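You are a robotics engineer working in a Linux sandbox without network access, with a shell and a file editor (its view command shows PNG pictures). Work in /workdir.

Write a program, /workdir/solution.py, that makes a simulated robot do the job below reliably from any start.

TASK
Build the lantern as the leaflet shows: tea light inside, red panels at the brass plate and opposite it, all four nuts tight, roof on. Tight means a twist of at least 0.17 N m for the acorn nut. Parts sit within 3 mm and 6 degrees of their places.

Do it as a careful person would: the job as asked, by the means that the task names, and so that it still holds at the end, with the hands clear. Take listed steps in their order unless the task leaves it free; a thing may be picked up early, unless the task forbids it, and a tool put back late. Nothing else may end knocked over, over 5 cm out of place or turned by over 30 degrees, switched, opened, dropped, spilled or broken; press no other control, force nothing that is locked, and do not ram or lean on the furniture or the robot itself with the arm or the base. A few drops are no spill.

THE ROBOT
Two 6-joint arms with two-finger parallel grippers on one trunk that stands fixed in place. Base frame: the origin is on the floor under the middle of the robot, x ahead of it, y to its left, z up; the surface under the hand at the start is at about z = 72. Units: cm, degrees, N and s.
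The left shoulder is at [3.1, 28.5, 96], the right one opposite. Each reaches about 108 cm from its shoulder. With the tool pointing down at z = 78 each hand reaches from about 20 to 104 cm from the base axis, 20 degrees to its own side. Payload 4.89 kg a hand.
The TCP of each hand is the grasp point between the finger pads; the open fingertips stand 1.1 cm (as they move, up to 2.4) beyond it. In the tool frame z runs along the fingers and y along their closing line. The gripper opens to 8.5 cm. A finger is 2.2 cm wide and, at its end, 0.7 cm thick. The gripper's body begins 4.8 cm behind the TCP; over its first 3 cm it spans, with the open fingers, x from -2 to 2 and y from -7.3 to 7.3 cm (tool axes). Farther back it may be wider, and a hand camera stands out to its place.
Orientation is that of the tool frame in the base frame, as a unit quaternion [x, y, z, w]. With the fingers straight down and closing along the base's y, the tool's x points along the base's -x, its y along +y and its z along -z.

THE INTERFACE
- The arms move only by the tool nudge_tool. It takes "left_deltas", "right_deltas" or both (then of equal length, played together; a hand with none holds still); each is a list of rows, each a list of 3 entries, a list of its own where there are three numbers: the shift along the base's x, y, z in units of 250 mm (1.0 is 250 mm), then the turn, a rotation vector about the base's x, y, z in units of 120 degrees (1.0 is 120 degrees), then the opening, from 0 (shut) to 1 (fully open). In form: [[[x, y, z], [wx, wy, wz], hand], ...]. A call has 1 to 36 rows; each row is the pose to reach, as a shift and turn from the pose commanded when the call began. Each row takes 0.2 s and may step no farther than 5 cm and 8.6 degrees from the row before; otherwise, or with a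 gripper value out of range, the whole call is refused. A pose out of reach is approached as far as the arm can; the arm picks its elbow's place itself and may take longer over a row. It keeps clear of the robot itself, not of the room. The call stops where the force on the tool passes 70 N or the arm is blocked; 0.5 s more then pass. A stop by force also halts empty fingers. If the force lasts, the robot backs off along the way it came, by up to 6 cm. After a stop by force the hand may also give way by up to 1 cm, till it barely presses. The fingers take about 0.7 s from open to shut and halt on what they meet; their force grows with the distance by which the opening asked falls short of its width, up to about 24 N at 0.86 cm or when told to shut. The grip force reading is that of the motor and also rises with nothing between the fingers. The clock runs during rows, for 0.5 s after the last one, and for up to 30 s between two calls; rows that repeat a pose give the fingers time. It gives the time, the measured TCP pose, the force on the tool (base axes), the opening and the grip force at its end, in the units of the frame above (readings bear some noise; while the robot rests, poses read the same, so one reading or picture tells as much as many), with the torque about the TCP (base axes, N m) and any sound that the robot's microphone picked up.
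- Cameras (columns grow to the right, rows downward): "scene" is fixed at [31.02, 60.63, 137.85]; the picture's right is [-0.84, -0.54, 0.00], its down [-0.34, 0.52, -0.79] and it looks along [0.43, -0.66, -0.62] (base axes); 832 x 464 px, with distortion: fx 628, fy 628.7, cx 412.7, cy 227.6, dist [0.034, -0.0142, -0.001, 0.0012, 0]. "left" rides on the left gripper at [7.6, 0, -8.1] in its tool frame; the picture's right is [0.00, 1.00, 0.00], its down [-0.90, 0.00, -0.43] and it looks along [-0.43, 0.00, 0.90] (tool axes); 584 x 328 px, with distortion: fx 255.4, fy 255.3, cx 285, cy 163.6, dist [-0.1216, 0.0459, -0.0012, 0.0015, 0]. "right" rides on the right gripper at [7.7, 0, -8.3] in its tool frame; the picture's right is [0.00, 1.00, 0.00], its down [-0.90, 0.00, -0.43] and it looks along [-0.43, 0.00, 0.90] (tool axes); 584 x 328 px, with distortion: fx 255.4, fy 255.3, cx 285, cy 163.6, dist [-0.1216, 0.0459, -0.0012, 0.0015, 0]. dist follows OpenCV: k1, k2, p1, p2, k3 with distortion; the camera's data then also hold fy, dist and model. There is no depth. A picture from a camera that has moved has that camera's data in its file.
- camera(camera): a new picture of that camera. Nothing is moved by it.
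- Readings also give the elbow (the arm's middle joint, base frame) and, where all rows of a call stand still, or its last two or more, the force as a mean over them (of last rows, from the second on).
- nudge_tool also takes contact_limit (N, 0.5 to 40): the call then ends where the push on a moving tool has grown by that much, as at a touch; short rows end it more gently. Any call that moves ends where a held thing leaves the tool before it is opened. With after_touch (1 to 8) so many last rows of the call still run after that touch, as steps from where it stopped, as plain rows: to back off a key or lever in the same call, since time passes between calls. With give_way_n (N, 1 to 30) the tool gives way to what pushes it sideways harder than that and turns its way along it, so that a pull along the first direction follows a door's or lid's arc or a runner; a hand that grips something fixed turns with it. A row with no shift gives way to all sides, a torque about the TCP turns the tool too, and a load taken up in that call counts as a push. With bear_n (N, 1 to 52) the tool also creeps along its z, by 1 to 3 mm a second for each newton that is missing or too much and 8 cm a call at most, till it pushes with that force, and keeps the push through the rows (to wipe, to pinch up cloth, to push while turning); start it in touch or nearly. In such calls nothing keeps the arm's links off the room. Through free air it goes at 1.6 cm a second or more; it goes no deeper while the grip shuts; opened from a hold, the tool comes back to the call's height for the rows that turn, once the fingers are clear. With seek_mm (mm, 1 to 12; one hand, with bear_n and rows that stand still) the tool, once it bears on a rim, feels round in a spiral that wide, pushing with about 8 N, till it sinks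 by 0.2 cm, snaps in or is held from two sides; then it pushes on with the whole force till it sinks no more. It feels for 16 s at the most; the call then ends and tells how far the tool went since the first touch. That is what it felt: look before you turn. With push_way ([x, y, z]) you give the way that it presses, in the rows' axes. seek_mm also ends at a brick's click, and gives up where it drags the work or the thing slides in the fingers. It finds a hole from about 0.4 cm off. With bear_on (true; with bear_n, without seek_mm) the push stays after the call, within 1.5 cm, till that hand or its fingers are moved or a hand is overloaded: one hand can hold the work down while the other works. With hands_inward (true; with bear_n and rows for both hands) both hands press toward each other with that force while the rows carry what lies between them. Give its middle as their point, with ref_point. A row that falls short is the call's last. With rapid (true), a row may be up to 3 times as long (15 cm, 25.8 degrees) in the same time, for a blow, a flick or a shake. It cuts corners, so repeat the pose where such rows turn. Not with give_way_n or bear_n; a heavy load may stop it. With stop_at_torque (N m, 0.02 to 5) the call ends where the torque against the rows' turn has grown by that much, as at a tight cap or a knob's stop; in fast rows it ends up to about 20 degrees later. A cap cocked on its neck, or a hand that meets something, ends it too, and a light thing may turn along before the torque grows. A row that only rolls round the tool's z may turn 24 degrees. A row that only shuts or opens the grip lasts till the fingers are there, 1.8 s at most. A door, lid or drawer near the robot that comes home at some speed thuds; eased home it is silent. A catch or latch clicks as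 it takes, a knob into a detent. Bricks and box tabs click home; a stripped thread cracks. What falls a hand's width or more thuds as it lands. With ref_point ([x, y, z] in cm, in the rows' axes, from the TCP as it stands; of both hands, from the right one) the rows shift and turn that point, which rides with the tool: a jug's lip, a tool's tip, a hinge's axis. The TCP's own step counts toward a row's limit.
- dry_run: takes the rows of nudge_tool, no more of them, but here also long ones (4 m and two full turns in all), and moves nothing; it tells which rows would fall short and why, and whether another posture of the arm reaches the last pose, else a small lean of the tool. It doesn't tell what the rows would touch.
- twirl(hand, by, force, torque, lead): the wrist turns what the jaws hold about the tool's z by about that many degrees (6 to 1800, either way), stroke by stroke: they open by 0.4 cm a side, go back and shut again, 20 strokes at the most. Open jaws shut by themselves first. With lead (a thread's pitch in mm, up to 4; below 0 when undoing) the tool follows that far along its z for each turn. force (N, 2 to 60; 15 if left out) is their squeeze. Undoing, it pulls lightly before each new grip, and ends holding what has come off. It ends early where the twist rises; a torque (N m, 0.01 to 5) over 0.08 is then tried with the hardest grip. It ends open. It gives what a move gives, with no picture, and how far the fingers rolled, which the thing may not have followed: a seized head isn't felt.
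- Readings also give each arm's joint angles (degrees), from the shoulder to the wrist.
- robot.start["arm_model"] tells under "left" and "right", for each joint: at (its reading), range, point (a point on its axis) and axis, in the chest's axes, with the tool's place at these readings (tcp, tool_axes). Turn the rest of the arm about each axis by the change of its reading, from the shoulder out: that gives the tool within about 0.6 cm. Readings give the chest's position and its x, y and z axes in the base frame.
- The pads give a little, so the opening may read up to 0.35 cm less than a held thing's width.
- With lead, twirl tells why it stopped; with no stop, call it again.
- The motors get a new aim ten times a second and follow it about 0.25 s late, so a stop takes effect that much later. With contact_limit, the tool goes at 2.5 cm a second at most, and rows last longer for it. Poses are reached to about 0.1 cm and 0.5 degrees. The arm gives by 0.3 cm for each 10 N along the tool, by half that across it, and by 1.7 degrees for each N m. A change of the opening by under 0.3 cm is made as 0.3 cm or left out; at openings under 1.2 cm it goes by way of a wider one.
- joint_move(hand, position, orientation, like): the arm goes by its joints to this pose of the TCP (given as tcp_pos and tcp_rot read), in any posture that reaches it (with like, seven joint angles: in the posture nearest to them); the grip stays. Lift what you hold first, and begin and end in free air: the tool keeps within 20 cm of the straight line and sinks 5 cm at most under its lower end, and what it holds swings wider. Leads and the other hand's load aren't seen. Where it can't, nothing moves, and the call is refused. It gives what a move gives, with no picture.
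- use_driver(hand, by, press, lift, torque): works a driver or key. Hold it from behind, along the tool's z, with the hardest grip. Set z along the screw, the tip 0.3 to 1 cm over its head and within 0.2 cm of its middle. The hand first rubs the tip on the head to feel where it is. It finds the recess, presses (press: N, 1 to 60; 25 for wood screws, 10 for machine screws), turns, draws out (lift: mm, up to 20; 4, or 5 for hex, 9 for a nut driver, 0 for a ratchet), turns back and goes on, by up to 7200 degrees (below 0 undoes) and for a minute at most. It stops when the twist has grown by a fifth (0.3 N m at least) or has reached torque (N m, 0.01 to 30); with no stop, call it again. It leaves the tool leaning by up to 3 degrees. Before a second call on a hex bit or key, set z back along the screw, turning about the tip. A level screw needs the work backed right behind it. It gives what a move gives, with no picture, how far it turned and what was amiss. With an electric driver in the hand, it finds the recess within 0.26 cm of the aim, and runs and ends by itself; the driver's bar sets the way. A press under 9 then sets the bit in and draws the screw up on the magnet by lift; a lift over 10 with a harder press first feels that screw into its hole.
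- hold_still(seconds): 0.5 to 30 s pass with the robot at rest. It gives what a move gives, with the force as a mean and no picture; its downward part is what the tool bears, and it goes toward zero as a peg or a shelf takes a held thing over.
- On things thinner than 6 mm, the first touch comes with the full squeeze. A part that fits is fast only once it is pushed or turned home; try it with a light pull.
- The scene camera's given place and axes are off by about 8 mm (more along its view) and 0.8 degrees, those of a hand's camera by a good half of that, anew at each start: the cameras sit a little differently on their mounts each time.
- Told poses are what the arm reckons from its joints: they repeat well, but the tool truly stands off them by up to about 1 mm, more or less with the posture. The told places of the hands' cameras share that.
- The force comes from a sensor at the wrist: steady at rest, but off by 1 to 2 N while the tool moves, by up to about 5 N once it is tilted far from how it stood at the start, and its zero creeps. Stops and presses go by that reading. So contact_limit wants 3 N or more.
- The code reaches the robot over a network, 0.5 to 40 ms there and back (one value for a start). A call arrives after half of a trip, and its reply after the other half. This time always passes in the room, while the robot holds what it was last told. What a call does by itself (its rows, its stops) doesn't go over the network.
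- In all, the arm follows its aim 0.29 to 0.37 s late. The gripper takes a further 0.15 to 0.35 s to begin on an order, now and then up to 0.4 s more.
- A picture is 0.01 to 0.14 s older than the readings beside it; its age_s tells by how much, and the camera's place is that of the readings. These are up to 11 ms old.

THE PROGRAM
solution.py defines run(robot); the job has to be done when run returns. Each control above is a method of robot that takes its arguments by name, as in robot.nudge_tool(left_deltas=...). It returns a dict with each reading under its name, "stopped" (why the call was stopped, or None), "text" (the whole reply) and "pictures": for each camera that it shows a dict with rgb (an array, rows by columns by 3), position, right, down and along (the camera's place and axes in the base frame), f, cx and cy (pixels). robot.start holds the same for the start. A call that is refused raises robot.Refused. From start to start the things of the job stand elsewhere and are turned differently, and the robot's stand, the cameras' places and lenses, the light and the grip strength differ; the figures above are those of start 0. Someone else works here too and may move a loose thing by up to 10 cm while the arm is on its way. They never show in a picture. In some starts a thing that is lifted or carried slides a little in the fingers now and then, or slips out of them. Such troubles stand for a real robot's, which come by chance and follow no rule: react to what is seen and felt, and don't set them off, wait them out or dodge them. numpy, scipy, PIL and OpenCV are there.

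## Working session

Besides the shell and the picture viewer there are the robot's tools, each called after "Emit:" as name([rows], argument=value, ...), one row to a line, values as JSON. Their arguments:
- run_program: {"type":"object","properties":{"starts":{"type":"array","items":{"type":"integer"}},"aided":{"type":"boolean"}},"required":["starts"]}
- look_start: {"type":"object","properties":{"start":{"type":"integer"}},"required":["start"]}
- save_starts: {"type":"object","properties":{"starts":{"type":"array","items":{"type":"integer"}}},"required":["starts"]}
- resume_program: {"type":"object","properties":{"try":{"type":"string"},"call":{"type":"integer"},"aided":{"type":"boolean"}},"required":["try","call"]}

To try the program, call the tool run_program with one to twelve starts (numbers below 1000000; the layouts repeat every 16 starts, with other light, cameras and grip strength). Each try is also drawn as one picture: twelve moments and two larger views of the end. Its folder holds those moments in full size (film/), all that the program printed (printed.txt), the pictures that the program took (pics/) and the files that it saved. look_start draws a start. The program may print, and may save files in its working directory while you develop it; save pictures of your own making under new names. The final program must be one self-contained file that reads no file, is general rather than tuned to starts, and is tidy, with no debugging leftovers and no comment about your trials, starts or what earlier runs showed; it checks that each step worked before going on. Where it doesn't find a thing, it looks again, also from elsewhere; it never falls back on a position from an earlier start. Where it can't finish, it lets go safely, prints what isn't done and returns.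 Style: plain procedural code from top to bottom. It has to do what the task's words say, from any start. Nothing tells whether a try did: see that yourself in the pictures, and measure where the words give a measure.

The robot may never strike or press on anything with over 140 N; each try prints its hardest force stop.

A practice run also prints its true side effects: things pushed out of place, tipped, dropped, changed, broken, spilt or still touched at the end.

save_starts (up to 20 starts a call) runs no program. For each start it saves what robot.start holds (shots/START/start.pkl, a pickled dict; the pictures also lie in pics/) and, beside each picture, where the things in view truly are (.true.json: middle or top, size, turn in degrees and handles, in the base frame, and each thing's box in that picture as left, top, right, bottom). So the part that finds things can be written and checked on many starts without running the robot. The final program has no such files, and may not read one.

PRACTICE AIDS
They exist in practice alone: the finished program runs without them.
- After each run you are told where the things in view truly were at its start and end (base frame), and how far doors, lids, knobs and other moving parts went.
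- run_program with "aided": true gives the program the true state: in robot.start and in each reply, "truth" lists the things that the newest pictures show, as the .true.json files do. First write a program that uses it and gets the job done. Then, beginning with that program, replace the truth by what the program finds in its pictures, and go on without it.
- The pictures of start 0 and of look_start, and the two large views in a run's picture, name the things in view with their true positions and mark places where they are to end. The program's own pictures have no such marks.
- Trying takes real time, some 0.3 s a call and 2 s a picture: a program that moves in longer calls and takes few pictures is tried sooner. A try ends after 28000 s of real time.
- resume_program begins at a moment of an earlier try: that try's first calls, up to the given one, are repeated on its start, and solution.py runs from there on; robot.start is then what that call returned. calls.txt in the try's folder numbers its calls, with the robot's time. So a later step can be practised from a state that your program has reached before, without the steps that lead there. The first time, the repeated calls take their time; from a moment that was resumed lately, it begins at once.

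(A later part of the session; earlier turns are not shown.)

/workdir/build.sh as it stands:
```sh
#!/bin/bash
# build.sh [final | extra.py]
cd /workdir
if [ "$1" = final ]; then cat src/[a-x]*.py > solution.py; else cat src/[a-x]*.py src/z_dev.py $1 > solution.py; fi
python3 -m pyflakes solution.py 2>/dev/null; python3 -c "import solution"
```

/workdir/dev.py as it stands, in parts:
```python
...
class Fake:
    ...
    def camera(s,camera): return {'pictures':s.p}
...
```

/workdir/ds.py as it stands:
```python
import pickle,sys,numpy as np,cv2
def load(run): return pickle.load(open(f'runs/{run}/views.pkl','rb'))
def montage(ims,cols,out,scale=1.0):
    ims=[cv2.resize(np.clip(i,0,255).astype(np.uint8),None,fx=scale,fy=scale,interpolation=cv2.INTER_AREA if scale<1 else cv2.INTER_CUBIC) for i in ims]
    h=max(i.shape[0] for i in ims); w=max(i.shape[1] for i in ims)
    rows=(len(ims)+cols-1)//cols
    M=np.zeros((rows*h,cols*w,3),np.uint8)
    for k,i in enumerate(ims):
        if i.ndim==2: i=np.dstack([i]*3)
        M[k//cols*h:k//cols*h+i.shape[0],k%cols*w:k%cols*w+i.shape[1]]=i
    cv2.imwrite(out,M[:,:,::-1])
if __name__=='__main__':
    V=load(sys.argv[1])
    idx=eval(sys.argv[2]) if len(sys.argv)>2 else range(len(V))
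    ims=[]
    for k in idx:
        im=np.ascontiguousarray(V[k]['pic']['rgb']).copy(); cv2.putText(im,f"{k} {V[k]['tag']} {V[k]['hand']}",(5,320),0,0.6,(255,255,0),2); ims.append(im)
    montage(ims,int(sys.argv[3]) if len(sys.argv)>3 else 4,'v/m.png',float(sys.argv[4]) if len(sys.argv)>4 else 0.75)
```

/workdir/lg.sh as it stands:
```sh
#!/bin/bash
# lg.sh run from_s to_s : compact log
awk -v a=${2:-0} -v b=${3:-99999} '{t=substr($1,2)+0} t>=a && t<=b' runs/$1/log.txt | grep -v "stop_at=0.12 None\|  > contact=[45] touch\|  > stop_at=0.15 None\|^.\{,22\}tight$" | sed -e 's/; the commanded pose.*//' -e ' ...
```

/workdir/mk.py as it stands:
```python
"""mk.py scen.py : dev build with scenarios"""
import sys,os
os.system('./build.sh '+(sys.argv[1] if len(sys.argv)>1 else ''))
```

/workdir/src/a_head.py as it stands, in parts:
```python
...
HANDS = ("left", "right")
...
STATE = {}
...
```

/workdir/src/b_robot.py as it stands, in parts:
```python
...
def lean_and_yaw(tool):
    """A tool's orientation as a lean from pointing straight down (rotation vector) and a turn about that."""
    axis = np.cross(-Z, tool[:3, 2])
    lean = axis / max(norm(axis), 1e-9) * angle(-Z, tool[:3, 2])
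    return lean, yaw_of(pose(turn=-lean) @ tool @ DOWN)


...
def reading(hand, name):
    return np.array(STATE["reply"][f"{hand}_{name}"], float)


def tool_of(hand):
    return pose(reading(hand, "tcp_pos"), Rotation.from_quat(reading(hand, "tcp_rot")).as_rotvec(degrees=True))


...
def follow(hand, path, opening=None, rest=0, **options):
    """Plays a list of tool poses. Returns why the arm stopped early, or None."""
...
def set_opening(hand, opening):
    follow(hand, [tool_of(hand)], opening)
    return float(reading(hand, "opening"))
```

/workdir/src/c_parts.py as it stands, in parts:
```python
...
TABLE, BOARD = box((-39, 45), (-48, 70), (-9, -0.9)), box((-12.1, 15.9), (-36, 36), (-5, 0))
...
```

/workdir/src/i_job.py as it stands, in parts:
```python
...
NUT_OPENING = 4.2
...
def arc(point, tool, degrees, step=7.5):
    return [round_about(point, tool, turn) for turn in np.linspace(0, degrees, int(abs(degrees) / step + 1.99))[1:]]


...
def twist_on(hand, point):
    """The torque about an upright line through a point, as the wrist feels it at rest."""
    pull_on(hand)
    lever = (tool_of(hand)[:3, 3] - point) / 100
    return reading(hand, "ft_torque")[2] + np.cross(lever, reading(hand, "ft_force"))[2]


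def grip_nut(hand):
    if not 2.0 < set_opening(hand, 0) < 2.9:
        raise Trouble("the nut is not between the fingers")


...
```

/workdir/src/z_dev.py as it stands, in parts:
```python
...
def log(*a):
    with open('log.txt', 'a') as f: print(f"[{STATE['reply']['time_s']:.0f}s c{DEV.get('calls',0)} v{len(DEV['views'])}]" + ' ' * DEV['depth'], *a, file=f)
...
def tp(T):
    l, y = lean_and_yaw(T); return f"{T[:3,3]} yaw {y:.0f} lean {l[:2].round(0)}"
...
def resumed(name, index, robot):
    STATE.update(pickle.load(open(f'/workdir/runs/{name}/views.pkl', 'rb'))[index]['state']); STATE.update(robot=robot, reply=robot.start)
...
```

```bash
cd /workdir && grep "slow\|strokes\|TROUBLE\|RECHECK\|\] tight\|thread" runs/022_start12/log.txt | cut -c1-200 | head -90
```

```text
[539s c259 v76] thread True dz [ 0.1  -0.1   0.69] F [-0.9  0.9 -2.8]
[542s c261 v76] strokes left [81.19 11.57 87.18] yaw 120 lean [0. 0.] 225 0.8s
[764s c382 v76] slow 0.25 [0.15 0.09] 1 10 9 10 16 12 12 12 12 13 14 13 6 12 12 10 7 10 4 7 11 7 13 14 14 13 11 11 11 2 2 2
[830s c442 v76] slow 0.23 [0.16 0.13] 2 8 0 2 12 14 16 15 12 12 13 13 13 13 9 11 11 8 9 6 10 7 14 1 15 18 16 15 13 3 1 1
[860s c466 v76] slow 0.21 [0.26 0.14] 0 13 11 6 1 5 9 26 17 15 13 1 1 1
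[924s c526 v76] slow 0.19 [0.18 0.11] 1 13 9 5 -2 -0 11 15 19 16 15 15 14 15 12 13 11 14 5 10 7 6 6 15 10 18 15 14 13 3 3 3
[990s c586 v76] slow 0.18 [0.17 0.05] 0 15 13 10 5 6 7 14 16 17 16 17 16 14 14 14 11 14 11 9 10 6 9 11 12 8 4 5 4 0 0 -1
[1022s c614 v76] slow 0.18 [0.21 0.11] -1 14 15 10 9 6 8 8 15 20 16 13 11 2 3 3
[1090s c674 v76] slow 0.18 [0.16 0.14] 1 13 10 8 8 3 4 7 11 17 13 16 16 16 15 14 13 14 8 13 8 5 6 8 15 14 15 13 12 -1 -1 -1
[1125s c704 v76] slow 0.18 [0.22 0.15] 2 16 14 14 9 2 3 3 10 16 24 18 16 14 1 1 -0
[1160s c734 v76] slow 0.18 [0.19 0.16] 1 18 19 14 13 3 1 0 8 13 20 16 19 15 1 1 1
[1197s c766 v76] slow 0.18 [0.2  0.16] 2 17 15 14 10 9 3 -1 11 12 15 22 18 17 15 0 1 1
[1212s c778 v76] slow 0.18 [0.19 0.17] -1 18 17 17 16 -1 -0 -1
[1245s c808 v76] slow 0.18 [0.19 0.13] 1 15 16 17 13 8 6 3 9 10 20 17 16 14 2 3 2
[1281s c840 v76] slow 0.18 [0.22 0.15] -0 15 15 15 9 8 4 1 5 7 16 22 17 17 13 1 -0 2
[1295s c852 v76] slow 0.18 [0.2  0.14] 2 22 17 18 15 2 2 3
[1296s c853 v76] TROUBLE the nut does not come tight < tighten < advance < build < run < run
[1370s c886 v89] strokes left [81.19 11.57 87.18] yaw 120 lean [0. 0.] 225 0.8s
[1448s c952 v89] slow 0.25 [0.19 0.07] 3 16 17 19 17 6 7 5 1 8 9 22 17 18 18 17 16 17 9 15 9 7 11 10 7 11 10 5 6 0 -1 0
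[1514s c1012 v89] slow 0.23 [0.21 0.01] -1 17 20 16 13 11 9 9 2 4 10 19 16 19 3 19 19 16 16 11 12 5 10 9 8 6 3 4 3 1 3 3
[1582s c1072 v89] slow 0.21 [0.2  0.05] 2 19 17 18 18 13 8 5 2 5 9 17 22 18 21 14 16 16 15 19 9 10 9 9 10 7 6 6 7 1 1 2
[1599s c1086 v89] slow 0.19 [0.2  0.17] 2 20 22 20 18 19 2 2 1
[1613s c1098 v89] slow 0.18 [0.19 0.18] 1 20 19 18 18 1 -0 -0
[1615s c1099 v89] tight
[1677s c1130 v94] thread True dz [-0.07  0.06  0.77] F [ 0.5  1.2 -3.8]
[1681s c1132 v94] strokes left [81.2   1.97 87.18] yaw 120 lean [0. 0.] 225 1.0s
[1902s c1253 v94] slow 0.25 [0.13 0.1 ] 2 10 7 10 10 7 8 8 5 4 6 8 8 9 14 13 15 9 11 13 13 10 11 12 11 11 11 10 8 -1 0 -1
[1967s c1313 v94] slow 0.25 [0.18 0.09] 1 10 12 12 16 16 14 12 16 9 9 10 8 5 9 14 16 17 13 13 15 13 12 13 19 11 10 9 9 -0 -0 -0
[2033s c1373 v94] slow 0.23 [0.2  0.08] -1 10 12 13 16 18 19 19 12 16 16 13 10 10 4 6 12 13 16 18 17 15 14 15 16 13 11 11 11 3 3 3
[2099s c1433 v94] slow 0.21 [0.19 0.12] 3 6 8 8 10 17 16 17 16 17 11 13 12 12 8 9 7 12 18 22 20 17 17 15 15 13 12 11 13 -1 1 0
[2165s c1493 v94] slow 0.19 [0.16 0.12] 4 11 8 10 15 10 16 18 20 17 15 17 10 10 9 8 5 10 11 16 20 15 15 16 18 16 14 13 13 1 1 2
[2194s c1519 v94] slow 0.18 [0.19 0.15] 2 10 8 10 8 13 13 19 21 18 16 17 2 2 2
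[2224s c1545 v94] slow 0.18 [0.21 0.18] 1 10 9 8 5 14 10 18 22 19 18 15 -1 -2 -0
[2225s c1546 v94] tight
[2284s c1577 v99] thread True dz [-0.05  0.35  0.74] F [ 0.6  2.8 -5.3]
[2287s c1579 v99] strokes left [90.35  1.72 87.26] yaw 30 lean [  8. -14.] 90 0.6s
[2478s c1694 v99] slow 0.25 [0.1  0.02] -7 -8 -7 -0 -4 -5 -6 -6 -3 -8 -8 -3 -2 -3 2 -2 -4 3 -0 -3 -2 2 -1 -0 1 3 4 5 5 3 3 1
[2552s c1758 v99] slow 0.25 [0.12 0.02] -7 -9 -11 -11 -1 -10 -4 -12 -6 -7 -6 -3 -8 -11 -6 -6 -0 3 -8 -0 1 1 -2 1 5 3 3 4 4 3 1 2
[2618s c1818 v99] slow 0.25 [0.12 0.02] -9 -6 -6 -7 -3 -9 -3 -1 -2 -5 -5 -3 -3 -1 -2 -5 -3 -2 1 -5 1 -3 -0 3 1 -0 -0 -0 1 -1 -1 -2
[2684s c1878 v99] slow 0.25 [0.09 0.02] -7 -6 -8 -5 -4 -5 -5 -6 -7 -5 -4 -5 -3 -5 -5 -4 -4 1 -0 -1 3 -1 -1 0 0 2 2 1 2 -0 -2 -0
[2810s c1966 v99] slow 0.25 [0.18 0.02] -7 -4 -6 0 -1 -5 6 -3 2 4 -1 1 3 2 4 11 9 11 7 11 7 7 8 11 12 3 3 5 4 3 2 2
[2864s c2014 v99] slow 0.23 [0.25 0.15] -8 5 5 1 4 8 9 10 6 4 7 4 3 7 2 4 7 5 11 17 13 10 14 -2 -2 -2
[2923s c2068 v99] slow 0.21 [0.23 0.12] -6 7 12 10 5 7 7 7 9 8 10 8 7 -5 1 1 2 9 12 13 13 14 17 15 10 10 -1 1 1
[2981s c2120 v99] slow 0.19 [0.19 0.11] -4 9 10 11 6 8 10 9 4 9 9 1 7 4 6 10 10 5 10 9 10 15 9 8 9 -2 -2 -2
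[3041s c2174 v99] slow 0.18 [0.2  0.16] -4 2 6 11 12 8 6 11 10 5 11 9 4 7 5 6 7 5 4 13 3 8 16 12 10 11 -6 -6 -4
[3064s c2194 v99] slow 0.18 [0.19 0.15] -8 -5 0 6 10 11 6 7 6 -8 -9 -10
[3088s c2214 v99] slow 0.18 [0.21 0.12] -8 -6 -0 4 6 13 8 6 3 -5 -7 -7
[3123s c2246 v99] slow 0.18 [0.19 0.16] -6 -2 -1 5 12 9 8 8 9 8 10 12 9 10 11 -5 -6 -7
[3144s c2264 v99] slow 0.18 [0.19 0.12] -5 -3 -5 4 13 7 8 8 -3 -5 -3
[3168s c2284 v99] slow 0.18 [0.23 0.14] -6 -3 -6 4 10 16 13 12 9 -2 -3 -2
[3232s c2342 v99] slow 0.18 [0.22 0.17] -1 -4 -5 2 7 13 14 12 9 7 11 8 8 12 5 4 2 3 -2 0 8 14 13 16 21 18 15 14 -3 -1 1
[3254s c2360 v99] slow 0.18 [0.2  0.12] -10 -2 -7 -2 11 10 8 10 -3 -2 -3
[3279s c2382 v99] slow 0.18 [0.23 0.1 ] -7 8 3 -3 -6 5 16 12 8 -1 -5 -4 -5
[3294s c2394 v99] slow 0.18 [0.27 0.2 ] -15 12 13 12 10 -8 -9 -8
[3296s c2395 v99] tight
[3352s c2422 v103] thread True dz [-0.11  0.29  0.82] F [ 1.9  3.  -3.7]
[3355s c2424 v103] strokes left [90.79 11.58 87.18] yaw 120 lean [0. 0.] 225 0.6s
[3577s c2545 v103] slow 0.25 [0.15 0.11] 1 5 7 5 5 6 5 7 5 7 9 12 10 12 12 10 10 9 8 9 3 1 8 12 16 15 11 12 10 -0 1 -0
[3644s c2605 v103] slow 0.23 [0.17 0.09] -1 10 1 4 7 6 7 3 5 7 10 8 12 11 12 11 16 9 5 8 2 2 2 5 7 12 9 7 5 -2 -2 -2
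[3710s c2665 v103] slow 0.21 [0.16 0.1 ] -0 11 11 10 10 10 2 3 3 5 4 11 11 15 9 13 12 16 12 8 10 8 5 2 5 13 10 10 9 -0 0 0
[3756s c2705 v103] slow 0.19 [0.19 0.11] -1 12 13 10 9 4 5 3 5 2 6 3 9 7 15 18 13 12 13 1 2 2
[3822s c2765 v103] slow 0.18 [ 0.17 -0.01] -2 8 12 13 12 12 9 12 9 7 5 3 5 10 13 14 13 15 15 12 11 8 7 5 -0 3 -2 -5 -1 -2 -1 -3
[3867s c2805 v103] slow 0.18 [0.19 0.16] -1 11 11 16 14 12 11 10 8 8 9 5 6 16 4 18 15 14 14 -2 -1 -1
[3915s c2849 v103] slow 0.18 [0.19 0.14] -1 14 14 15 8 15 12 6 7 2 7 9 7 15 11 15 17 18 15 12 13 -1 -0 -0
[3963s c2891 v103] slow 0.18 [0.21 0.16] -1 17 16 13 13 12 14 8 8 3 7 7 0 7 13 8 20 16 15 13 -2 -1 0
[4012s c2937 v103] slow 0.18 [0.22 0.16] -0 15 16 15 13 14 12 12 9 5 8 6 6 6 14 13 13 17 22 19 18 16 2 2 1
[4063s c2981 v103] slow 0.18 [0.19 0.13] -1 16 13 12 15 14 14 13 9 9 10 7 5 9 16 11 17 18 14 14 13 1 2 1
[4112s c3025 v103] slow 0.18 [0.19 0.15] -1 14 12 15 14 17 13 13 10 5 9 8 4 11 7 15 10 18 15 15 14 1 -1 -0
[4127s c3037 v103] slow 0.18 [0.19 0.17] -2 17 16 15 14 -1 -3 -2
[4175s c3081 v103] slow 0.18 [0.2  0.18] -0 17 18 16 16 16 14 15 12 5 11 10 8 6 7 13 7 20 19 18 17 0 0 1
[4177s c3082 v103] tight
[4177s c3082 v103] strokes left [81.2   1.97 87.18] yaw 120 lean [0. 0.] 225 1.0s
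[4185s c3085 v103] RECHECK 2
[4226s c3122 v103] slow 0.17 [0.21 0.15] 1 10 11 10 10 7 9 8 11 7 16 10 12 14 22 20 18 12 1 2 2
[4228s c3123 v103] strokes left [90.35  1.72 87.26] yaw 30 lean [  8. -14.] 90 0.6s
[4236s c3126 v103] RECHECK 3
[4269s c3155 v103] slow 0.17 [0.17 0.13] -3 2 -1 -3 -8 -2 -1 2 9 6 14 10 10 9 -3 -4 -5
[4271s c3156 v103] strokes left [90.79 11.58 87.18] yaw 120 lean [0. 0.] 225 0.7s
[4280s c3159 v103] RECHECK 0
[4294s c3170 v103] slow 0.17 [0.21 0.17] 1 22 20 17 16 1 1 0
[4296s c3171 v103] strokes left [81.19 11.57 87.18] yaw 120 lean [0. 0.] 225 1.0s
[4303s c3174 v103] RECHECK 1
[4316s c3185 v103] slow 0.17 [0.2  0.18] 1 21 18 17 17 -0 -0 -1
```

```bash
cd /workdir && awk '{t=substr($1,2)+0} t>=535 && t<=770' runs/022_start12/log.txt | cut -c1-190; grep picked runs/022_start*/log.txt | awk '{print $1, $NF}' | sed 's/:.* / /' | awk '{s[$1]+=$2;n[$1]++} END{for(k in s) print k, s[k]/n[k]}' | sort; sed -n 318,326p runs/022_start12/calls.txt | cut -c1-150
```

```text
[536s c256 v76]   > stop_at=0.15 None [81.23 11.59 87.84] yaw -135 lean [-0.  0.] F [-1.8  3.  -0.9] T [-0.15 -0.09  0.04] o 2.4
[539s c259 v76] thread True dz [ 0.1  -0.1   0.69] F [-0.9  0.9 -2.8]
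[542s c261 v76] strokes left [81.19 11.57 87.18] yaw 120 lean [0. 0.] 225 0.8s
[562s c267 v76]   > stop_at=0.12 None [81.19 11.54 87.12] yaw -38 lean [-0. -0.] F [0.8 0.4 0.6] T [-0.16  0.14  0.  ] o 2.32
[565s c268 v76]   > stop_at=0.12 None [81.19 11.57 87.11] yaw -105 lean [-0.  0.] F [-0.3  1.1  1. ] T [-0.16 -0.06  0.  ] o 2.28
[578s c273 v76]   > stop_at=0.12 None [81.15 11.61 87.2 ] yaw -38 lean [0. 0.] F [-1.9  3.2  0.9] T [-0.08 -0.01  0.04] o 2.36
[580s c274 v76]   > stop_at=0.12 None [81.17 11.6  87.15] yaw -105 lean [ 0. -0.] F [-0.3  1.3  0.1] T [-0.03  0.    0.02] o 2.36
[592s c279 v76]   > stop_at=0.12 None [81.22 11.68 87.14] yaw -38 lean [0. 0.] F [-2.4  2.8  1.3] T [-0.08 -0.04  0.05] o 2.28
[595s c280 v76]   > stop_at=0.12 None [81.26 11.65 87.12] yaw -105 lean [0. 0.] F [0.  0.6 0.2] T [-0.05 -0.05  0.04] o 2.28
[606s c285 v76]   > stop_at=0.12 None [81.17 11.59 87.1 ] yaw -37 lean [0. 0.] F [-1.9  2.3  0.9] T [-0.02 -0.02  0.04] o 2.36
[610s c286 v76]   > stop_at=0.12 None [81.2  11.56 87.14] yaw -105 lean [0. 0.] F [ 0.3  1.3 -0.2] T [-0.19  0.04  0.01] o 2.36
[622s c291 v76]   > stop_at=0.12 None [81.16 11.64 87.18] yaw -37 lean [0. 0.] F [-0.4  1.1  0.6] T [-0.11 -0.07  0.03] o 2.32
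[625s c292 v76]   > stop_at=0.12 None [81.19 11.64 87.16] yaw -105 lean [ 0. -0.] F [0.2 0.2 0.6] T [ 0.   -0.01 -0.02] o 2.32
[637s c297 v76]   > stop_at=0.12 None [81.17 11.63 87.12] yaw -37 lean [-0.  0.] F [-1.7  2.7 -0.2] T [-0.09  0.04  0.03] o 2.36
[640s c298 v76]   > stop_at=0.12 None [81.17 11.58 87.16] yaw -105 lean [0. 0.] F [-0.2 -0.3 -1.2] T [ 0.01 -0.12 -0.01] o 2.36
[654s c303 v76]   > stop_at=0.12 None [81.29 11.6  87.15] yaw -37 lean [0. 0.] F [-0.3  0.9  0.2] T [-0.14 -0.02  0.  ] o 2.32
[657s c304 v76]   > stop_at=0.12 None [81.27 11.6  87.16] yaw -105 lean [0. 0.] F [-0.4  0.7  1.3] T [-0.12 -0.04  0.01] o 2.32
[670s c309 v76]   > stop_at=0.12 None [81.16 11.62 87.13] yaw -38 lean [0. 0.] F [-1.4  0.3  0.4] T [-0.03 -0.16  0.01] o 2.36
[672s c310 v76]   > stop_at=0.12 None [81.18 11.55 87.2 ] yaw -105 lean [0. 0.] F [ 0.6  0.4 -0.1] T [-0.06  0.05  0.02] o 2.36
[687s c315 v76]   > stop_at=0.12 None [81.16 11.56 87.16] yaw -38 lean [-0.  0.] F [0.4 0.3 1. ] T [-0.07  0.06  0.  ] o 2.32
[689s c316 v76]   > stop_at=0.12 None [81.16 11.59 87.12] yaw -105 lean [0. 0.] F [-0.5  1.2  0.5] T [-0.17 -0.08  0.07] o 2.32
[697s c321 v76]   > stop_at=0.12 the torque grew by the amount asked [81.22 11.55 87.22] yaw 115 lean [0. 0.] F [-0.5  0.   0.7] T [-0.01 -0.07 -0.1 ] o 2.36
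[764s c382 v76] slow 0.25 [0.15 0.09] 1 10 9 10 16 12 12 12 12 13 14 13 6 12 12 10 7 10 4 7 11 7 13 14 14 13 11 11 11 2 2 2
runs/022_start1/log.txt 25.0692
runs/022_start12/log.txt 23.73
runs/022_start4/log.txt 36.7867
runs/022_start48/log.txt 41.8421
runs/022_start5/log.txt 29.3923
runs/022_start55/log.txt 37.38
runs/022_start56/log.txt 26.5353
runs/022_start60/log.txt 33.9059
runs/022_start61/log.txt 29.9208
runs/022_start9/log.txt 21.7933
318 692.9 s nudge_tool
319 694.5 s nudge_tool
320 695.9 s nudge_tool
321 696.9 s nudge_tool
322 698.1 s nudge_tool
323 699.1 s nudge_tool
324 700.4 s nudge_tool
325 702.2 s nudge_tool
326 703.0 s nudge_tool
```

```bash
cd /workdir && for s in 48 55; do echo == $s; grep "slow\|strokes\|TROUBLE\|RECHECK\|\] tight" runs/022_start$s/log.txt | cut -c1-170 | head -40; done; cat s2.py | head -30
```

```text
== 48
[898s c436 v103] strokes right [71.23  6.58 87.21] yaw 120 lean [0. 0.] 225 1.4s
[1098s c531 v103] slow 0.25 [0.25 0.16] -1 7 6 7 11 11 13 14 17 16 23 21 24 17 16 14 0 0 0
[1136s c563 v103] slow 0.23 [0.25 0.15] -0 14 14 15 14 14 12 11 7 17 19 25 13 12 14 -2 -2 -2
[1180s c599 v103] slow 0.21 [0.28 0.17] 1 20 16 18 16 15 15 15 11 12 13 17 22 29 19 16 13 -1 -1 -1
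[1196s c611 v103] slow 0.19 [0.21 0.16] -0 21 16 14 14 -2 -1 -1
[1213s c623 v103] slow 0.18 [0.22 0.13] -1 21 15 14 14 1 2 2
[1228s c635 v103] slow 0.18 [0.25 0.16] -1 24 18 16 15 0 0 0
[1244s c647 v103] slow 0.18 [0.19 0.14] 2 21 15 14 14 0 0 0
[1260s c659 v103] slow 0.18 [0.21 0.14] -0 21 18 14 15 2 1 1
[1275s c671 v103] slow 0.18 [0.25 0.17] -2 23 18 17 15 -1 -1 0
[1291s c683 v103] slow 0.18 [0.2  0.16] 1 21 18 15 15 0 0 0
[1306s c695 v103] slow 0.18 [0.23 0.17] 1 24 20 19 17 2 2 2
[1322s c707 v103] slow 0.18 [0.26 0.21] 1 27 23 20 23 1 1 2
[1323s c708 v103] tight
[1386s c738 v108] strokes right [80.83  6.58 87.21] yaw 120 lean [0. 0.] 225 1.2s
[1613s c859 v108] slow 0.25 [0.24 0.14] -0 7 8 11 12 15 19 19 17 12 16 15 13 10 5 7 11 11 20 20 21 23 20 21 24 19 17 17 17 3 3 3
[1646s c885 v108] slow 0.23 [0.25 0.13] -0 14 12 9 12 15 20 15 25 18 15 14 3 3 3
[1678s c911 v108] slow 0.21 [0.22 0.14] 3 20 23 19 -11 -0 11 18 25 17 15 15 1 2 2
[1712s c939 v108] slow 0.19 [0.21 0.2 ] 2 13 15 7 16 20 20 13 20 23 23 22 20 1 1 2
[1714s c940 v108] tight
[1771s c969 v113] strokes right [80.84 -3.02 87.21] yaw 120 lean [0. 0.] 225 1.0s
[1978s c1076 v113] slow 0.25 [0.25 0.14] -2 9 10 10 12 13 11 10 13 10 11 10 9 10 13 17 18 21 23 17 15 14 1 2 1
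[2038s c1126 v113] slow 0.23 [0.24 0.13] 2 20 24 21 20 21 23 20 21 18 18 20 19 17 17 13 6 12 16 23 26 20 17 16 5 5 5
[2056s c1140 v113] slow 0.21 [0.22 0.18] 2 16 24 20 19 16 1 0 1
[2076s c1156 v113] slow 0.19 [0.22 0.15] 2 12 20 24 19 15 14 2 1 1
[2094s c1170 v113] slow 0.18 [0.2  0.15] 3 15 23 20 17 17 3 3 3
[2112s c1184 v113] slow 0.18 [0.19 0.14] 2 12 21 19 17 16 3 3 3
[2133s c1200 v113] slow 0.18 [0.22 0.17] 2 16 19 24 22 19 18 2 3 3
[2156s c1218 v113] slow 0.18 [0.2  0.13] -1 9 15 17 19 18 17 15 4 4 4
[2177s c1234 v113] slow 0.18 [0.2  0.21] 3 11 17 23 21 19 20 -1 -1 -1
[2179s c1235 v113] tight
[2356s c1319 v128] strokes right [71.24 -3.02 87.21] yaw 120 lean [0. 0.] 225 1.5s
[2588s c1440 v128] slow 0.25 [0.25 0.17] 3 12 11 15 15 20 17 17 16 13 13 14 11 13 9 9 4 11 16 19 21 28 25 27 25 21 19 17 17 -0 1 2
[2650s c1494 v128] slow 0.23 [0.27 0.19] 1 3 10 15 21 23 24 20 24 23 24 22 20 20 19 19 19 17 19 15 14 17 28 19 21 19 1 0 1
[2678s c1516 v128] slow 0.21 [0.26 0.19] 2 10 4 13 19 20 28 24 22 21 3 3 3
[2680s c1517 v128] tight
[2680s c1517 v128] strokes right [80.84 -3.02 87.21] yaw 120 lean [0. 0.] 225 1.0s
[2687s c1520 v128] RECHECK 3
[2722s c1549 v128] slow 0.17 [0.18 0.15] 3 10 7 6 4 6 5 12 14 19 21 19 17 15 2 3 2
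[2723s c1550 v128] strokes right [80.83  6.58 87.21] yaw 120 lean [0. 0.] 225 1.0s
== 55
[765s c382 v94] strokes left [76.24  7.03 87.19] yaw 120 lean [0. 0.] 225 1.3s
[980s c503 v94] slow 0.25 [0.25 0.01] 4 10 11 10 10 11 12 9 13 17 16 18 23 24 23 26 29 25 26 28 26 22 20 18 8 8 8 7 6 6 6 6
[1025s c545 v94] slow 0.23 [0.24 0.17] 4 23 24 26 27 18 22 24 19 23 19 21 18 17 21 20 28 23 20 19 3 3 5
[1040s c557 v94] slow 0.21 [0.23 0.15] 3 26 21 18 17 4 4 4
[1054s c569 v94] slow 0.19 [0.23 0.15] 4 27 20 19 19 4 5 4
[1068s c581 v94] slow 0.18 [0.21 0.16] 3 24 22 17 17 2 3 4
[1086s c595 v94] slow 0.18 [0.23 0.16] 5 23 28 18 20 19 3 2 4
[1100s c607 v94] slow 0.18 [0.26 0.12] 4 30 18 19 16 5 5 6
[1115s c619 v94] slow 0.18 [0.28 0.15] 3 31 22 16 18 4 3 4
[1130s c631 v94] slow 0.18 [0.23 0.19] 4 27 25 21 20 2 5 3
[1132s c632 v94] tight
[1188s c664 v99] strokes left [76.26 16.63 87.19] yaw 120 lean [0. 0.] 225 0.9s
[1387s c767 v99] slow 0.25 [0.26 0.15] 3 9 2 11 9 11 12 12 12 14 16 17 20 23 23 24 29 20 18 17 4 3 4
[1436s c811 v99] slow 0.23 [0.25 0.21] 4 22 22 25 23 22 21 18 19 4 15 19 16 18 15 20 27 29 25 24 23 2 3 4
[1438s c812 v99] tight
[1463s c823 v103] TROUBLE the nut has been moved < pick < advance < build < run
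[1568s c880 v118] strokes left [85.84  7.01 87.19] yaw 120 lean [0. 0.] 225 0.8s
[1785s c1001 v118] slow 0.25 [0.22 0.14] 2 8 11 10 13 16 13 13 10 10 3 11 15 16 18 24 16 22 23 24 21 23 24 21 21 20 18 17 16 3 3 3
[1808s c1021 v118] slow 0.23 [0.26 0.16] 5 17 23 24 27 31 21 18 17 3 3 3
[1828s c1039 v118] slow 0.21 [0.22 0.15] 4 19 15 20 26 20 20 19 4 4 5
[1850s c1057 v118] slow 0.19 [0.2  0.18] 4 17 17 16 24 23 21 21 3 4 3
[1851s c1058 v118] tight
[1908s c1088 v123] strokes left [85.86 16.61 87.19] yaw 120 lean [0. 0.] 225 0.7s
[2125s c1209 v123] slow 0.25 [0.24 0.12] 5 9 13 15 20 25 20 19 15 15 19 17 12 5 16 18 15 17 16 19 25 21 29 27 23 20 17 16 16 5 3 5
[2159s c1237 v123] slow 0.23 [0.25 0.14] 4 11 16 13 24 23 26 26 25 29 20 18 19 4 5 5
[2184s c1259 v123] slow 0.21 [0.24 0.16] 4 14 11 15 22 21 28 20 22 18 5 5 4
[2208s c1279 v123] slow 0.19 [0.19 0.14] 4 10 5 12 14 23 18 19 15 3 3 3
[2236s c1303 v123] slow 0.18 [0.21 0.2 ] 5 19 16 19 22 4 20 26 24 25 24 5 5 4
[2238s c1304 v123] tight
def dev_run(robot):
    resumed('020_start9', 122, robot)
    h, th = STATE['held']; t0 = tool_of(h)
    def truth():
        T = STATE['reply']['truth']
        return '; '.join(f"{t['name'][:4]} {t['centre']} t{t['tilt']} y{t['yaw']}" for t in T if 'centre' in t and t['name'][:4] in ('groo', 'tree', 'lant') and abs(t['centre'][1] + 4) < (5 if 'base' in t['name'] else 2))
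    log(tp(t0), truth()); zero = np.r_[reading(h, 'ft_force'), reading(h, 'ft_torque')]
    for dy in (0, .1, -.1, .2, -.2):
        out = []
        for dx in (0, .1, -.1, .2, -.2):
            p = np.array([t0[0, 3] + dx, t0[1, 3] + dy, 92.6])
            move(h, placed(t0, p), step=.5, rest=1)
            move(h, placed(t0, p - 1.3 * Z), step=.05, contact_limit=3); pull_on(h)
            d = np.r_[reading(h, 'ft_force'), reading(h, 'ft_torque')] - zero
            out.append(f"{(tool_of(h)[:3,3]-t0[:3,3])[:2]} z{tool_of(h)[2,3]:.2f} Fz{d[2]:.1f} Ty{d[4]:.2f}")
            move(h, placed(t0, p), step=.3)
        log('R', dy, ' | '.join(out)); log(truth())
```

```bash
cd /workdir && awk '{t=substr($1,2)+0} t>=890 && t<=1100' runs/022_start48/log.txt | cut -c1-150 | tail -8; cat > s3.py <<'EOF'
def dev_run(robot):
    s = int(os.getcwd().split('start')[-1])
    name, vi = {12: ('022_start12', 75), 48: ('022_start48', 102)}[s]
    resumed(name, vi, robot); STATE['held'] = None
    h = min(HANDS, key=lambda h: tool_of(h)[2, 3]); first = tool_of(h); point = first[:3, 3].copy(); STATE['opening'][h] = NUT_OPENING
    robot.camera(camera=h)
    def ny():
        T = [t for t in STATE['reply']['truth'] if t['name'] == 'acorn nut' and t['centre'][2] > 80]
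        t = min(T, key=lambda t: norm(t['centre'] - point)); return t['yaw']
    def ty(): return lean_and_yaw(tool_of(h))[1]
    def back():
        set_opening(h, NUT_OPENING); follow(h, arc(point, first, -(120 - ty()), 20)[-2::-1] + [first], rest=1, rapid=True)
    def snd(): return [l for l in STATE['reply']['text'].split('\n') if 'sound' in l.lower() or 'crack' in l.lower()]
    z0 = twist_on(h, point); log('start', tp(first), z0, ny())
    grip_nut(h); r = follow(h, arc(point, first, -225), stop_at_torque=0.06); log('seat?', ty(), ny())
    for k in range(2):
        back(); z0 = twist_on(h, point); grip_nut(h); out = []
        for t in arc(point, first, -66, 3):
            follow(h, [t]); out.append(f"{ny():.0f}:{100*(reading(h,'ft_torque')[2]-z0):.0f}")
        log('slow', ' '.join(out))
    for step, k in ((2, {}), (7.5, {}), (7.5, {}), (7.5, dict(stop_at_torque=.2)), (7.5, dict(stop_at_torque=.25)), (7.5, dict(stop_at_torque=.3)), (15, dict(rapid=True)), (24, dict(rapid=True)), (24, dict(rapid=True)), (7.5, {})):
        back(); grip_nut(h); t0 = STATE['reply']['time_s']; r = follow(h, arc(point, first, -70 if step < 3 else -150, step), **k)
        log('pass', step, k, 'tool', round(ty()), 'nut', ny(), bool(r), f"{STATE['reply']['time_s']-t0:.1f}s", reading(h, 'ft_torque')[2], snd())
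    back(); STATE['reply'] = robot.twirl(hand=h, by=200, torque=0.6, lead=0); log('twirl', ny(), STATE['reply']['stopped'], snd())
EOF
python3 mk.py s3.py; sed -n 486,494p runs/022_start48/calls.txt
```

```text
[1011s c478 v103]   > stop_at=0.12 None [71.26  6.58 87.21] yaw -37 lean [0. 0.] F [-1.1  1.8  0.6] T [-0.11  0.11  0.  ] o 2.37
[1015s c479 v103]   > stop_at=0.12 None [71.27  6.56 87.2 ] yaw -105 lean [0. 0.] F [ 0.7  0.1 -1. ] T [-0.06  0.12  0.01] o 2.37
[1029s c484 v103]   > stop_at=0.12 None [71.25  6.59 87.21] yaw -38 lean [-0. -0.] F [ 1.6 -0.4  0.8] T [0.01 0.21 0.01] o 2.31
[1031s c485 v103]   > stop_at=0.12 None [71.25  6.57 87.21] yaw -105 lean [-0.  0.] F [ 0.5 -0.1 -0.1] T [-0.03  0.11  0.03] o 2.31
[1044s c490 v103]   > stop_at=0.12 None [71.2   6.6  87.15] yaw -38 lean [-0. -0.] F [-1.6  2.2  0.9] T [-0.16  0.01  0.01] o 2.37
[1048s c491 v103]   > stop_at=0.12 None [71.2   6.59 87.14] yaw -105 lean [0. 0.] F [0.3 0.1 0.7] T [-0.01  0.06  0.05] o 2.37
[1058s c496 v103]   > stop_at=0.12 the torque grew by the amount asked [71.19  6.61 87.2 ] yaw 110 lean [ 0. -0.] F [-0.3 -0.2  1.1] T [-0.09  0.08 -0
[1098s c531 v103] slow 0.25 [0.25 0.16] -1 7 6 7 11 11 13 14 17 16 23 21 24 17 16 14 0 0 0
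486 1033.8 s nudge_tool
487 1036.1 s nudge_tool
488 1037.8 s nudge_tool
489 1039.5 s nudge_tool
490 1044.5 s nudge_tool
491 1047.9 s nudge_tool
492 1050.2 s nudge_tool
493 1052.5 s nudge_tool
494 1054.2 s nudge_tool
```

Emit:
resume_program(try="runs/022_start12", call=313, aided=true)

```text
start 12: the program ran to its end; ended at 839 s after 101 calls; force stops 0; side effects: none; picture: runs/023_start12/film.png
truly, at the start (base frame, cm): electric tea light middle [67.5, -8.7, 73.8], turned -55.0 degrees; grooved post middle [79.0, 21.8, 77.7], turned -90.0 degrees; grooved post middle [85.0, 21.8, 77.7], turned -90.0 degrees; grooved post middle [91.0, 21.8, 77.7], turned -90.0 degrees; grooved post middle [97.0, 21.8, 77.7], turned -90.0 degrees; star panel middle [79.0, 33.3, 77.3], turned -90.0 degrees; star panel middle [91.0, 33.3, 77.3], turned -90.0 degrees; tree panel middle [85.0, 33.3, 77.3], turned -90.0 degrees; tree panel middle [97.0, 33.3, 77.3], turned -90.0 degrees; top frame middle [93.0, -20.2, 74.5], turned -90.0 degrees; lantern roof middle [74.9, -21.4, 75.4], turned 51.0 degrees; acorn nut middle [79.0, -5.7, 74.1], turned -90.0 degrees; acorn nut middle [85.0, -5.7, 74.1], turned -90.0 degrees; acorn nut middle [91.0, -5.7, 74.1], turned -90.0 degrees; acorn nut middle [100.2, -8.0, 74.1], turned -4.0 degrees
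truly, at the end (base frame, cm): electric tea light middle [67.5, -8.7, 73.8], turned -55.0 degrees; grooved post middle [90.9, 11.4, 78.9], turned -92.0 degrees; grooved post middle [81.2, 11.7, 78.9], turned -91.0 degrees; grooved post middle [81.0, 2.1, 78.9], turned -91.0 degrees; grooved post middle [90.6, 1.8, 78.9], turned -92.0 degrees; star panel middle [79.0, 33.2, 77.3], turned -90.0 degrees; star panel middle [91.0, 33.2, 77.3], turned -90.0 degrees; tree panel middle [85.0, 33.2, 77.3], turned -90.0 degrees; tree panel middle [97.0, 33.2, 77.3], turned -90.0 degrees; top frame middle [85.9, 6.8, 84.1], turned -91.0 degrees; lantern roof middle [74.9, -21.5, 75.4], turned 51.0 degrees; acorn nut middle [81.3, 11.6, 85.7], turned -152.0 degrees; acorn nut middle [91.0, -5.8, 74.1], turned -90.0 degrees; lantern base middle [86.0, 6.7, 79.0], turned -91.0 degrees; lantern board middle [88.0, 6.7, 73.3], turned -90.0 degrees; lantern leaflet middle [115.0, 6.8, 85.3], turned -90.0 degrees
```

```bash
cd /workdir; cat runs/023_start12/log.txt | grep -v "  > " | cut -c1-260
```

```text
[678s c0 v0] scenario {} /workdir/runs/023_start12
[680s c2 v0] start [81.17 11.62 87.2 ] yaw 120 lean [-0.  0.] 0.00988999999999997 103.0
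[693s c5 v0] seat? -94.29618315846382 -111.0
[720s c32 v0] slow -114:7 -117:9 -120:7 -123:9 -126:11 -129:12 -131:10 -133:15 -133:15 -133:13 -133:13 -133:7 -133:9 -133:9 -134:9 -134:9 -134:15 -135:8 -135:20 -137:23 -138:24 -140:30
[744s c58 v0] slow -140:4 -140:9 -140:18 -140:23 -142:27 -142:20 -143:18 -143:22 -143:19 -144:14 -144:18 -144:16 -144:12 -144:15 -144:11 -144:11 -144:9 -144:9 -144:8 -144:10 -144:14 -144:18
[756s c62 v0] pass 2 {} tool 50 nut -146.0 False 7.6s 0.24 []
[765s c66 v0] pass 7.5 {} tool -30 nut -148.0 False 4.6s 0.09 []
[776s c70 v0] pass 7.5 {} tool -30 nut -149.0 False 4.6s 0.1 []
[783s c74 v0] pass 7.5 {'stop_at_torque': 0.2} tool 101 nut -148.0 True 1.6s -0.12 []
[789s c78 v0] pass 7.5 {'stop_at_torque': 0.25} tool 101 nut -148.0 True 1.6s -0.12 []
[794s c82 v0] pass 7.5 {'stop_at_torque': 0.3} tool 100 nut -148.0 True 1.4s -0.17 []
[800s c86 v0] pass 15 {'rapid': True} tool -30 nut -149.0 False 2.6s 0.09 []
[808s c90 v0] pass 24 {'rapid': True} tool -30 nut -149.0 False 2.1s 0.12 []
[815s c94 v0] pass 24 {'rapid': True} tool -30 nut -150.0 False 2.0s 0.11 []
[826s c98 v0] pass 7.5 {} tool -30 nut -151.0 False 4.6s 0.1 []
[839s c101 v0] twirl -152.0 None []
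[839s c101 v0] end 1513s real
```

```bash
cd /workdir
./lg.sh 022_start1 780 1500 175 | grep -v "^\[[0-9]*s c[0-9]* v[0-9]*\] survey" | head -50
```

```text
[826s c399 v108] inspected green panel left q 0.82 [70.18 33.43 77.29] tilt 1 err [0.08 0.03 -0.01] true tilt 0 slot None
[826s c399 v108] plan 0.1s left cost 4.6 w 0.3 o 2.7/2.7 [70.09 33.41 81.62] yaw -90 lean [0 -1.] -> slot 0 [71.03 11.63 83.5] yaw -0
[844s c410 v109] picked o 0.27 grip 22.4
[850s c413 v110] lined [71.06 11.71 90.59] tilt 0 err [-0.04 0.11 -0.11] true tilt 1 | moved in hand [-0.01 0.1 -0.05] bq 0.76
[879s c424 v112] inspected green panel left q 0.78 [71.15 11.55 79.03] tilt 1 err [0.05 -0.05 -0.07] true tilt 0 slot 0
[884s c428 v114] inspected green panel left q 0.84 [82.04 33.31 77.35] tilt 0 err [0.04 0.01 0.05] true tilt 0 slot None
[884s c428 v114] plan 0.1s left cost 5.2 w 0.3 o 2.7/2.7 [82.04 33.31 81.68] yaw -90 -> slot 1 [71.03 2.03 83.5] yaw -0
[903s c439 v115] picked o 0.27 grip 22.5
[907s c440 v115] DEV DROP green panel from [74.71 12.44 92.66]
[910s c442 v115] TROUBLE dev drop
[966s c469 v127] inspected green panel left q 0.74 [70.67 15.01 76.24] tilt 90 err [0.07 0.11 0.14] true tilt 90 slot None
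[966s c469 v127] NO PLAN
[966s c469 v127] drag left [70.67 16.01 78.68] yaw 0 lean [-25. 0] [0 10. 0] 0.4s
[982s c472 v127] > contact=3 touch [70.67 16.08 78.72] yaw 0 lean [-25. 0] F [-1.1 1.2 -1.3] T [-0.09 -0.13 0.03] o 0.0
[990s c474 v127] TROUBLE the green panel had to be drawn into the open
[1057s c504 v139] inspected green panel left q 0.77 [70.59 19.75 75.92] tilt 90 err [0.09 0.05 0.02] true tilt 90 slot None
[1057s c504 v139] NO PLAN
[1057s c504 v139] drag left [70.59 19.75 78.58] yaw 0 [-1.5 2.6 0] 0.4s
[1070s c507 v139] > contact=3 touch [70.62 19.73 80.44] yaw 0 F [-0.3 0.2 0.7] T [0.04 -0.03 -0.04] o 0.0
[1074s c509 v139] TROUBLE the green panel had to be drawn into the open
[1138s c539 v151] inspected green panel left q 0.81 [70.62 19.74 75.9] tilt 89 err [0.02 0.04 0.1] true tilt 90 slot None
[1138s c539 v151] NO PLAN
[1138s c539 v151] drag left [70.62 19.74 78.56] yaw 0 [0 6. 0] 0.4s
[1148s c542 v151] > contact=3 touch [70.68 19.74 80.43] yaw 0 F [-0.3 -0.1 0.9] T [0.11 -0.02 -0.04] o 0.0
[1154s c544 v151] TROUBLE the green panel had to be drawn into the open
[1219s c574 v163] inspected green panel left q 0.81 [70.62 19.73 75.82] tilt 89 err [0.12 0.03 0.02] true tilt 90 slot None
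[1219s c574 v163] NO PLAN
[1219s c574 v163] drag left [70.62 19.73 78.49] yaw 0 [0 6. 0] 0.4s
[1230s c577 v163] > contact=3 touch [70.67 19.75 80.39] yaw -0 F [-0.5 -0.6 0.7] T [0.17 -0.06 -0.03] o 0.0
[1236s c579 v163] TROUBLE the green panel had to be drawn into the open
[1301s c609 v175] inspected green panel left q 0.79 [70.6 19.74 75.79] tilt 90 err [0.1 0.04 -0.01] true tilt 90 slot None
[1301s c609 v175] NO PLAN
[1301s c609 v175] drag left [70.6 19.74 78.46] yaw 0 [-1.5 2.6 0] 0.4s
[1312s c612 v175] > contact=3 touch [70.58 19.84 80.31] yaw -0 F [-0.3 0 1.1] T [0.08 -0.08 -0.02] o 0.0
[1316s c614 v175] TROUBLE the green panel had to be drawn into the open
[1382s c644 v187] inspected green panel left q 0.77 [70.61 19.86 75.87] tilt 90 err [0.11 0.16 0.07] true tilt 90 slot None
[1382s c644 v187] NO PLAN
[1382s c644 v187] drag left [70.61 19.86 78.54] yaw 0 [-1.5 2.6 0] 0.4s
[1395s c647 v187] > contact=3 touch [70.66 19.9 80.17] yaw -0 F [0 0.1 0.6] T [0.04 -0.01 -0.02] o 0.0
[1399s c649 v187] TROUBLE the green panel had to be drawn into the open
[1465s c679 v199] inspected green panel left q 0.80 [70.61 19.85 75.85] tilt 89 err [0.11 0.05 0.05] true tilt 90 slot None
[1465s c679 v199] NO PLAN
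[1465s c679 v199] drag left [70.61 19.85 78.52] yaw 0 [-8.66 5. 0] 0.4s
[1476s c682 v199] > contact=3 touch [70.71 19.85 80.3] yaw 0 F [-0.7 -0.6 0.8] T [0.11 -0.09 -0.03] o 0.0
[1485s c684 v199] TROUBLE the green panel had to be drawn into the open
[1493s c689 v199] end 2162s real
```

```bash
cd /workdir && for s in 48 55 61 56 60; do echo == $s; grep -B3 -A3 "been moved\|to be seen" runs/022_start$s/log.txt | grep -v "  > " | sed -e 's/  */ /g' -e 's/ < .*//' | cut -c1-330; done
```

```text
== 48
[2816s c1614 v128] slow 0.17 [0.18 0.13] 3 12 11 12 6 5 7 10 13 15 17 21 17 16 14 3 3 2
[2826s c1620 v130] inspected roof right q 0.86 [ 51.98 -28.44 74.52] tilt 0 yaw 151.2 err [-0.12 0.06 0.02] true tilt 0 yaw -29.0 slot None
[2826s c1620 v130] plan 0.2s right cost 5.1 w 1.75 o 4.2/4.2 [ 51.98 -28.44 77.61] yaw -29 lean [ 0. -0.] -> slot 0 [76.03 1.78 89.54] yaw 0 lean [-0. 0.]
[2834s c1624 v131] TROUBLE the roof has been moved
[2876s c1651 v141] survey 2s missing [] roof [ 57.1 -22.5 73.5] t1
[2887s c1655 v143] inspected roof right q 0.98 [ 57.12 -22.53 74.51] tilt 0 yaw 151.8 err [-0.08 0.07 0.01] true tilt 0 yaw -28.0 slot None
[2887s c1655 v143] plan 0.2s right cost 5.6 w 1.75 o 4.2/4.2 [ 57.12 -22.53 77.6 ] yaw -28 lean [0. 0.] -> slot 0 [76.03 1.78 89.54] yaw 0 lean [-0. 0.]
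== 55
[1438s c812 v99] tight
[1454s c819 v102] inspected nut left q 0.93 [82.61 -4.48 74.07] tilt 0 yaw 18.6 err [ 0.11 0.02 -0.03] true tilt 0 yaw -178.0 slot None
[1454s c819 v102] plan 1.6s left cost 6.5 w 2.4 o 4.8/4.8 [82.61 -4.48 75.64] yaw -30 lean [0. 0.] -> slot 3 [85.84 7.01 87.24] yaw -0 lean [-0. 0.]
[1463s c823 v103] TROUBLE the nut has been moved
[1503s c849 v113] survey 3s missing [] roof [ 68. -14.5 74.1] t15; nut [82.1 0.8 74.1] t0; nut [94.8 -1.8 74.1] t0
[1525s c856 v116] inspected nut left q 0.89 [82.12 0.7 74.07] tilt 0 yaw 141.4 err [ 0.02 0. -0.03] true tilt 0 yaw -174.0 slot None
[1525s c856 v116] plan 2.1s left cost 9.1 w 2.4 o 4.8/4.8 [81.85 0.24 75.82] yaw 60 lean [13. -7.] -> slot 3 [85.31 7.01 87.42] yaw 0 lean [ -0. -15.]
== 61
[85s c61 v29] survey 41s missing [] frame [ 78. -15.2 74.5] t0; roof [ 63. -19.6 74.1] t0; red panel [64. 38.2 77.4] t0; red panel [76. 38.1 77.4] t0; green panel [82. 38.2 77.4] t3; green panel [70. 38.2 77.4] t0; post [82. 26.7 77.7] t0; post [76. 26.7 77.7] t0; post [64. 26.7 77.7] t0; post [70. 26.7 77.7] t0; tea light [62.1
[123s c65 v31] inspected tea light right q 0.95 [62.18 -9.91 74.79] tilt 0 yaw -2.7 err [ 0.08 -0.01 0.09] true tilt 0 yaw 123.0 slot None
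[123s c65 v31] plan 2.1s left cost 6.8 w 3.7 o 6.1/6.1 [62.18 -9.91 76.35] yaw -0 lean [-0. 0.] -> slot 0 [71. 11.67 77.54] yaw 0 lean [-0. 0.]
[137s c70 v32] TROUBLE the tea light has been moved
[174s c95 v42] survey 53s missing [] frame [ 78. -15.2 74.5] t0; roof [ 63. -19.5 74.2] t0; red panel [64. 38.2 77.4] t0; red panel [76. 38.1 77.4] t0; green panel [70. 38.2 77.4] t0; green panel [82. 38.2 77.4] t3; post [82. 26.6 77.7] t0; post [76. 26.7 77.7] t0; post [70. 26.7 77.7] t0; post [64. 26.7 77.7] t0; tea light [ 68
[209s c99 v44] inspected tea light right q 0.86 [ 68.54 -12.32 74.8 ] tilt 0 yaw 3.8 err [0.04 0.08 0.1 ] true tilt 0 yaw 131.0 slot None
[209s c99 v44] plan 2.0s left cost 7.1 w 3.7 o 6.1/6.1 [ 68.54 -12.32 76.35] yaw -0 lean [ 0. -0.] -> slot 0 [71. 11.67 77.54] yaw 0 lean [-0. 0.]
== 56
[323s c165 v51] lined [76.29 6.89 92.53] tilt 0 yaw 0.6 err [ 0.09 -0.01 0.03] true tilt 0 yaw -90.0 | moved in hand [ 0.04 -0. 0.09] bq 0.80 target shift [ 0.02 -0. 0. ]
[354s c176 v53] inspected post left q 0.72 [76.21 7. 78.87] tilt 0 yaw -0.1 err [ 0.11 0.1 -0.03] true tilt 0 yaw -91.0 slot 2
[354s c176 v53] TROUBLE no post is to be seen
[462s c223 v75] survey 77s missing [] frame [ 88. -15.2 74.5] t0; roof [ 72.1 -18.6 74.1] t0; red panel [74. 38.3 77.3] t0; red panel [86. 38.3 77.3] t0; green panel [80. 38.3 77.3] t0; green panel [92. 38.3 77.3] t2; post [92. 26.8 77.7] t0; nut [74. -0.7 74.1] t0; nut [78.9 1.2 74.1] t0; nut [82.6 -4.7 74.1] t0; nut [99. -4.4 
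[506s c228 v77] inspected post left q 0.69 [92.02 26.82 77.67] tilt 0 yaw 0.2 err [ 0.02 0.02 -0.03] true tilt 0 yaw -90.0 slot None
[506s c228 v77] plan 0.2s left cost 5.3 w 2.0 o 4.4/4.4 [92.02 26.82 81.86] yaw 0 lean [-0. -0.] -> slot 3 [85.83 7.02 83.05] yaw 0 lean [ 0. -0.]
== 60
[335s c167 v51] lined [81.21 1.97 92.55] tilt 0 yaw -0.1 err [ 0.01 -0.03 0.05] true tilt 1 yaw -90.0 | moved in hand [0.02 0.05 0.06] bq 0.73 target shift [-0.03 0.02 0. ]
[367s c178 v53] inspected post left q 0.69 [81.16 2. 78.9 ] tilt 0 yaw 89.5 err [-0.04 -0. -0. ] true tilt 0 yaw -90.0 slot 2
[367s c178 v53] TROUBLE no post is to be seen
[399s c199 v63] survey 26s missing [] frame [ 93. -20.2 74.5] t0; roof [ 74.9 -21.5 74.1] t0; red panel [79. 33.3 77.4] t0; red panel [91. 33.3 77.4] t0; green panel [96.9 33.3 77.3] t0; green panel [85. 33.3 77.3] t0; post [97. 21.8 77.7] t0; nut [91. -5.7 74.1] t0; nut [79. -5.7 74.1] t0; nut [85. -5.7 74.1] t0; nut [100.2 -8.
[438s c204 v65] inspected post left q 0.74 [97.01 21.8 77.7 ] tilt 0 yaw 92.0 err [ 0.01 -0. 0. ] true tilt 0 yaw -90.0 slot None
[438s c204 v65] plan 0.3s left cost 8.4 w 2.0 o 4.4/4.4 [96.75 21.79 81.86] yaw 2 lean [ 1. -15.] -> slot 3 [90.55 1.95 83.05] yaw 0 lean [ 0. -15.]
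```

```bash
cd /workdir && cat > t21.py <<'EOF'
from dev import *
run=sys.argv[1]; V=load(run); idx=[int(a) for a in sys.argv[2:]]
ims=[np.ascontiguousarray(V[i]['pic']['rgb']) for i in idx]
rows=[np.hstack(ims[i:i+2]) for i in range(0,len(ims),2)]
cv2.imwrite('v/a.png',np.vstack(rows)[:,:,::-1])
EOF
python3 t21.py 022_start1 125 126 137 138
```

```text
(no output)
```

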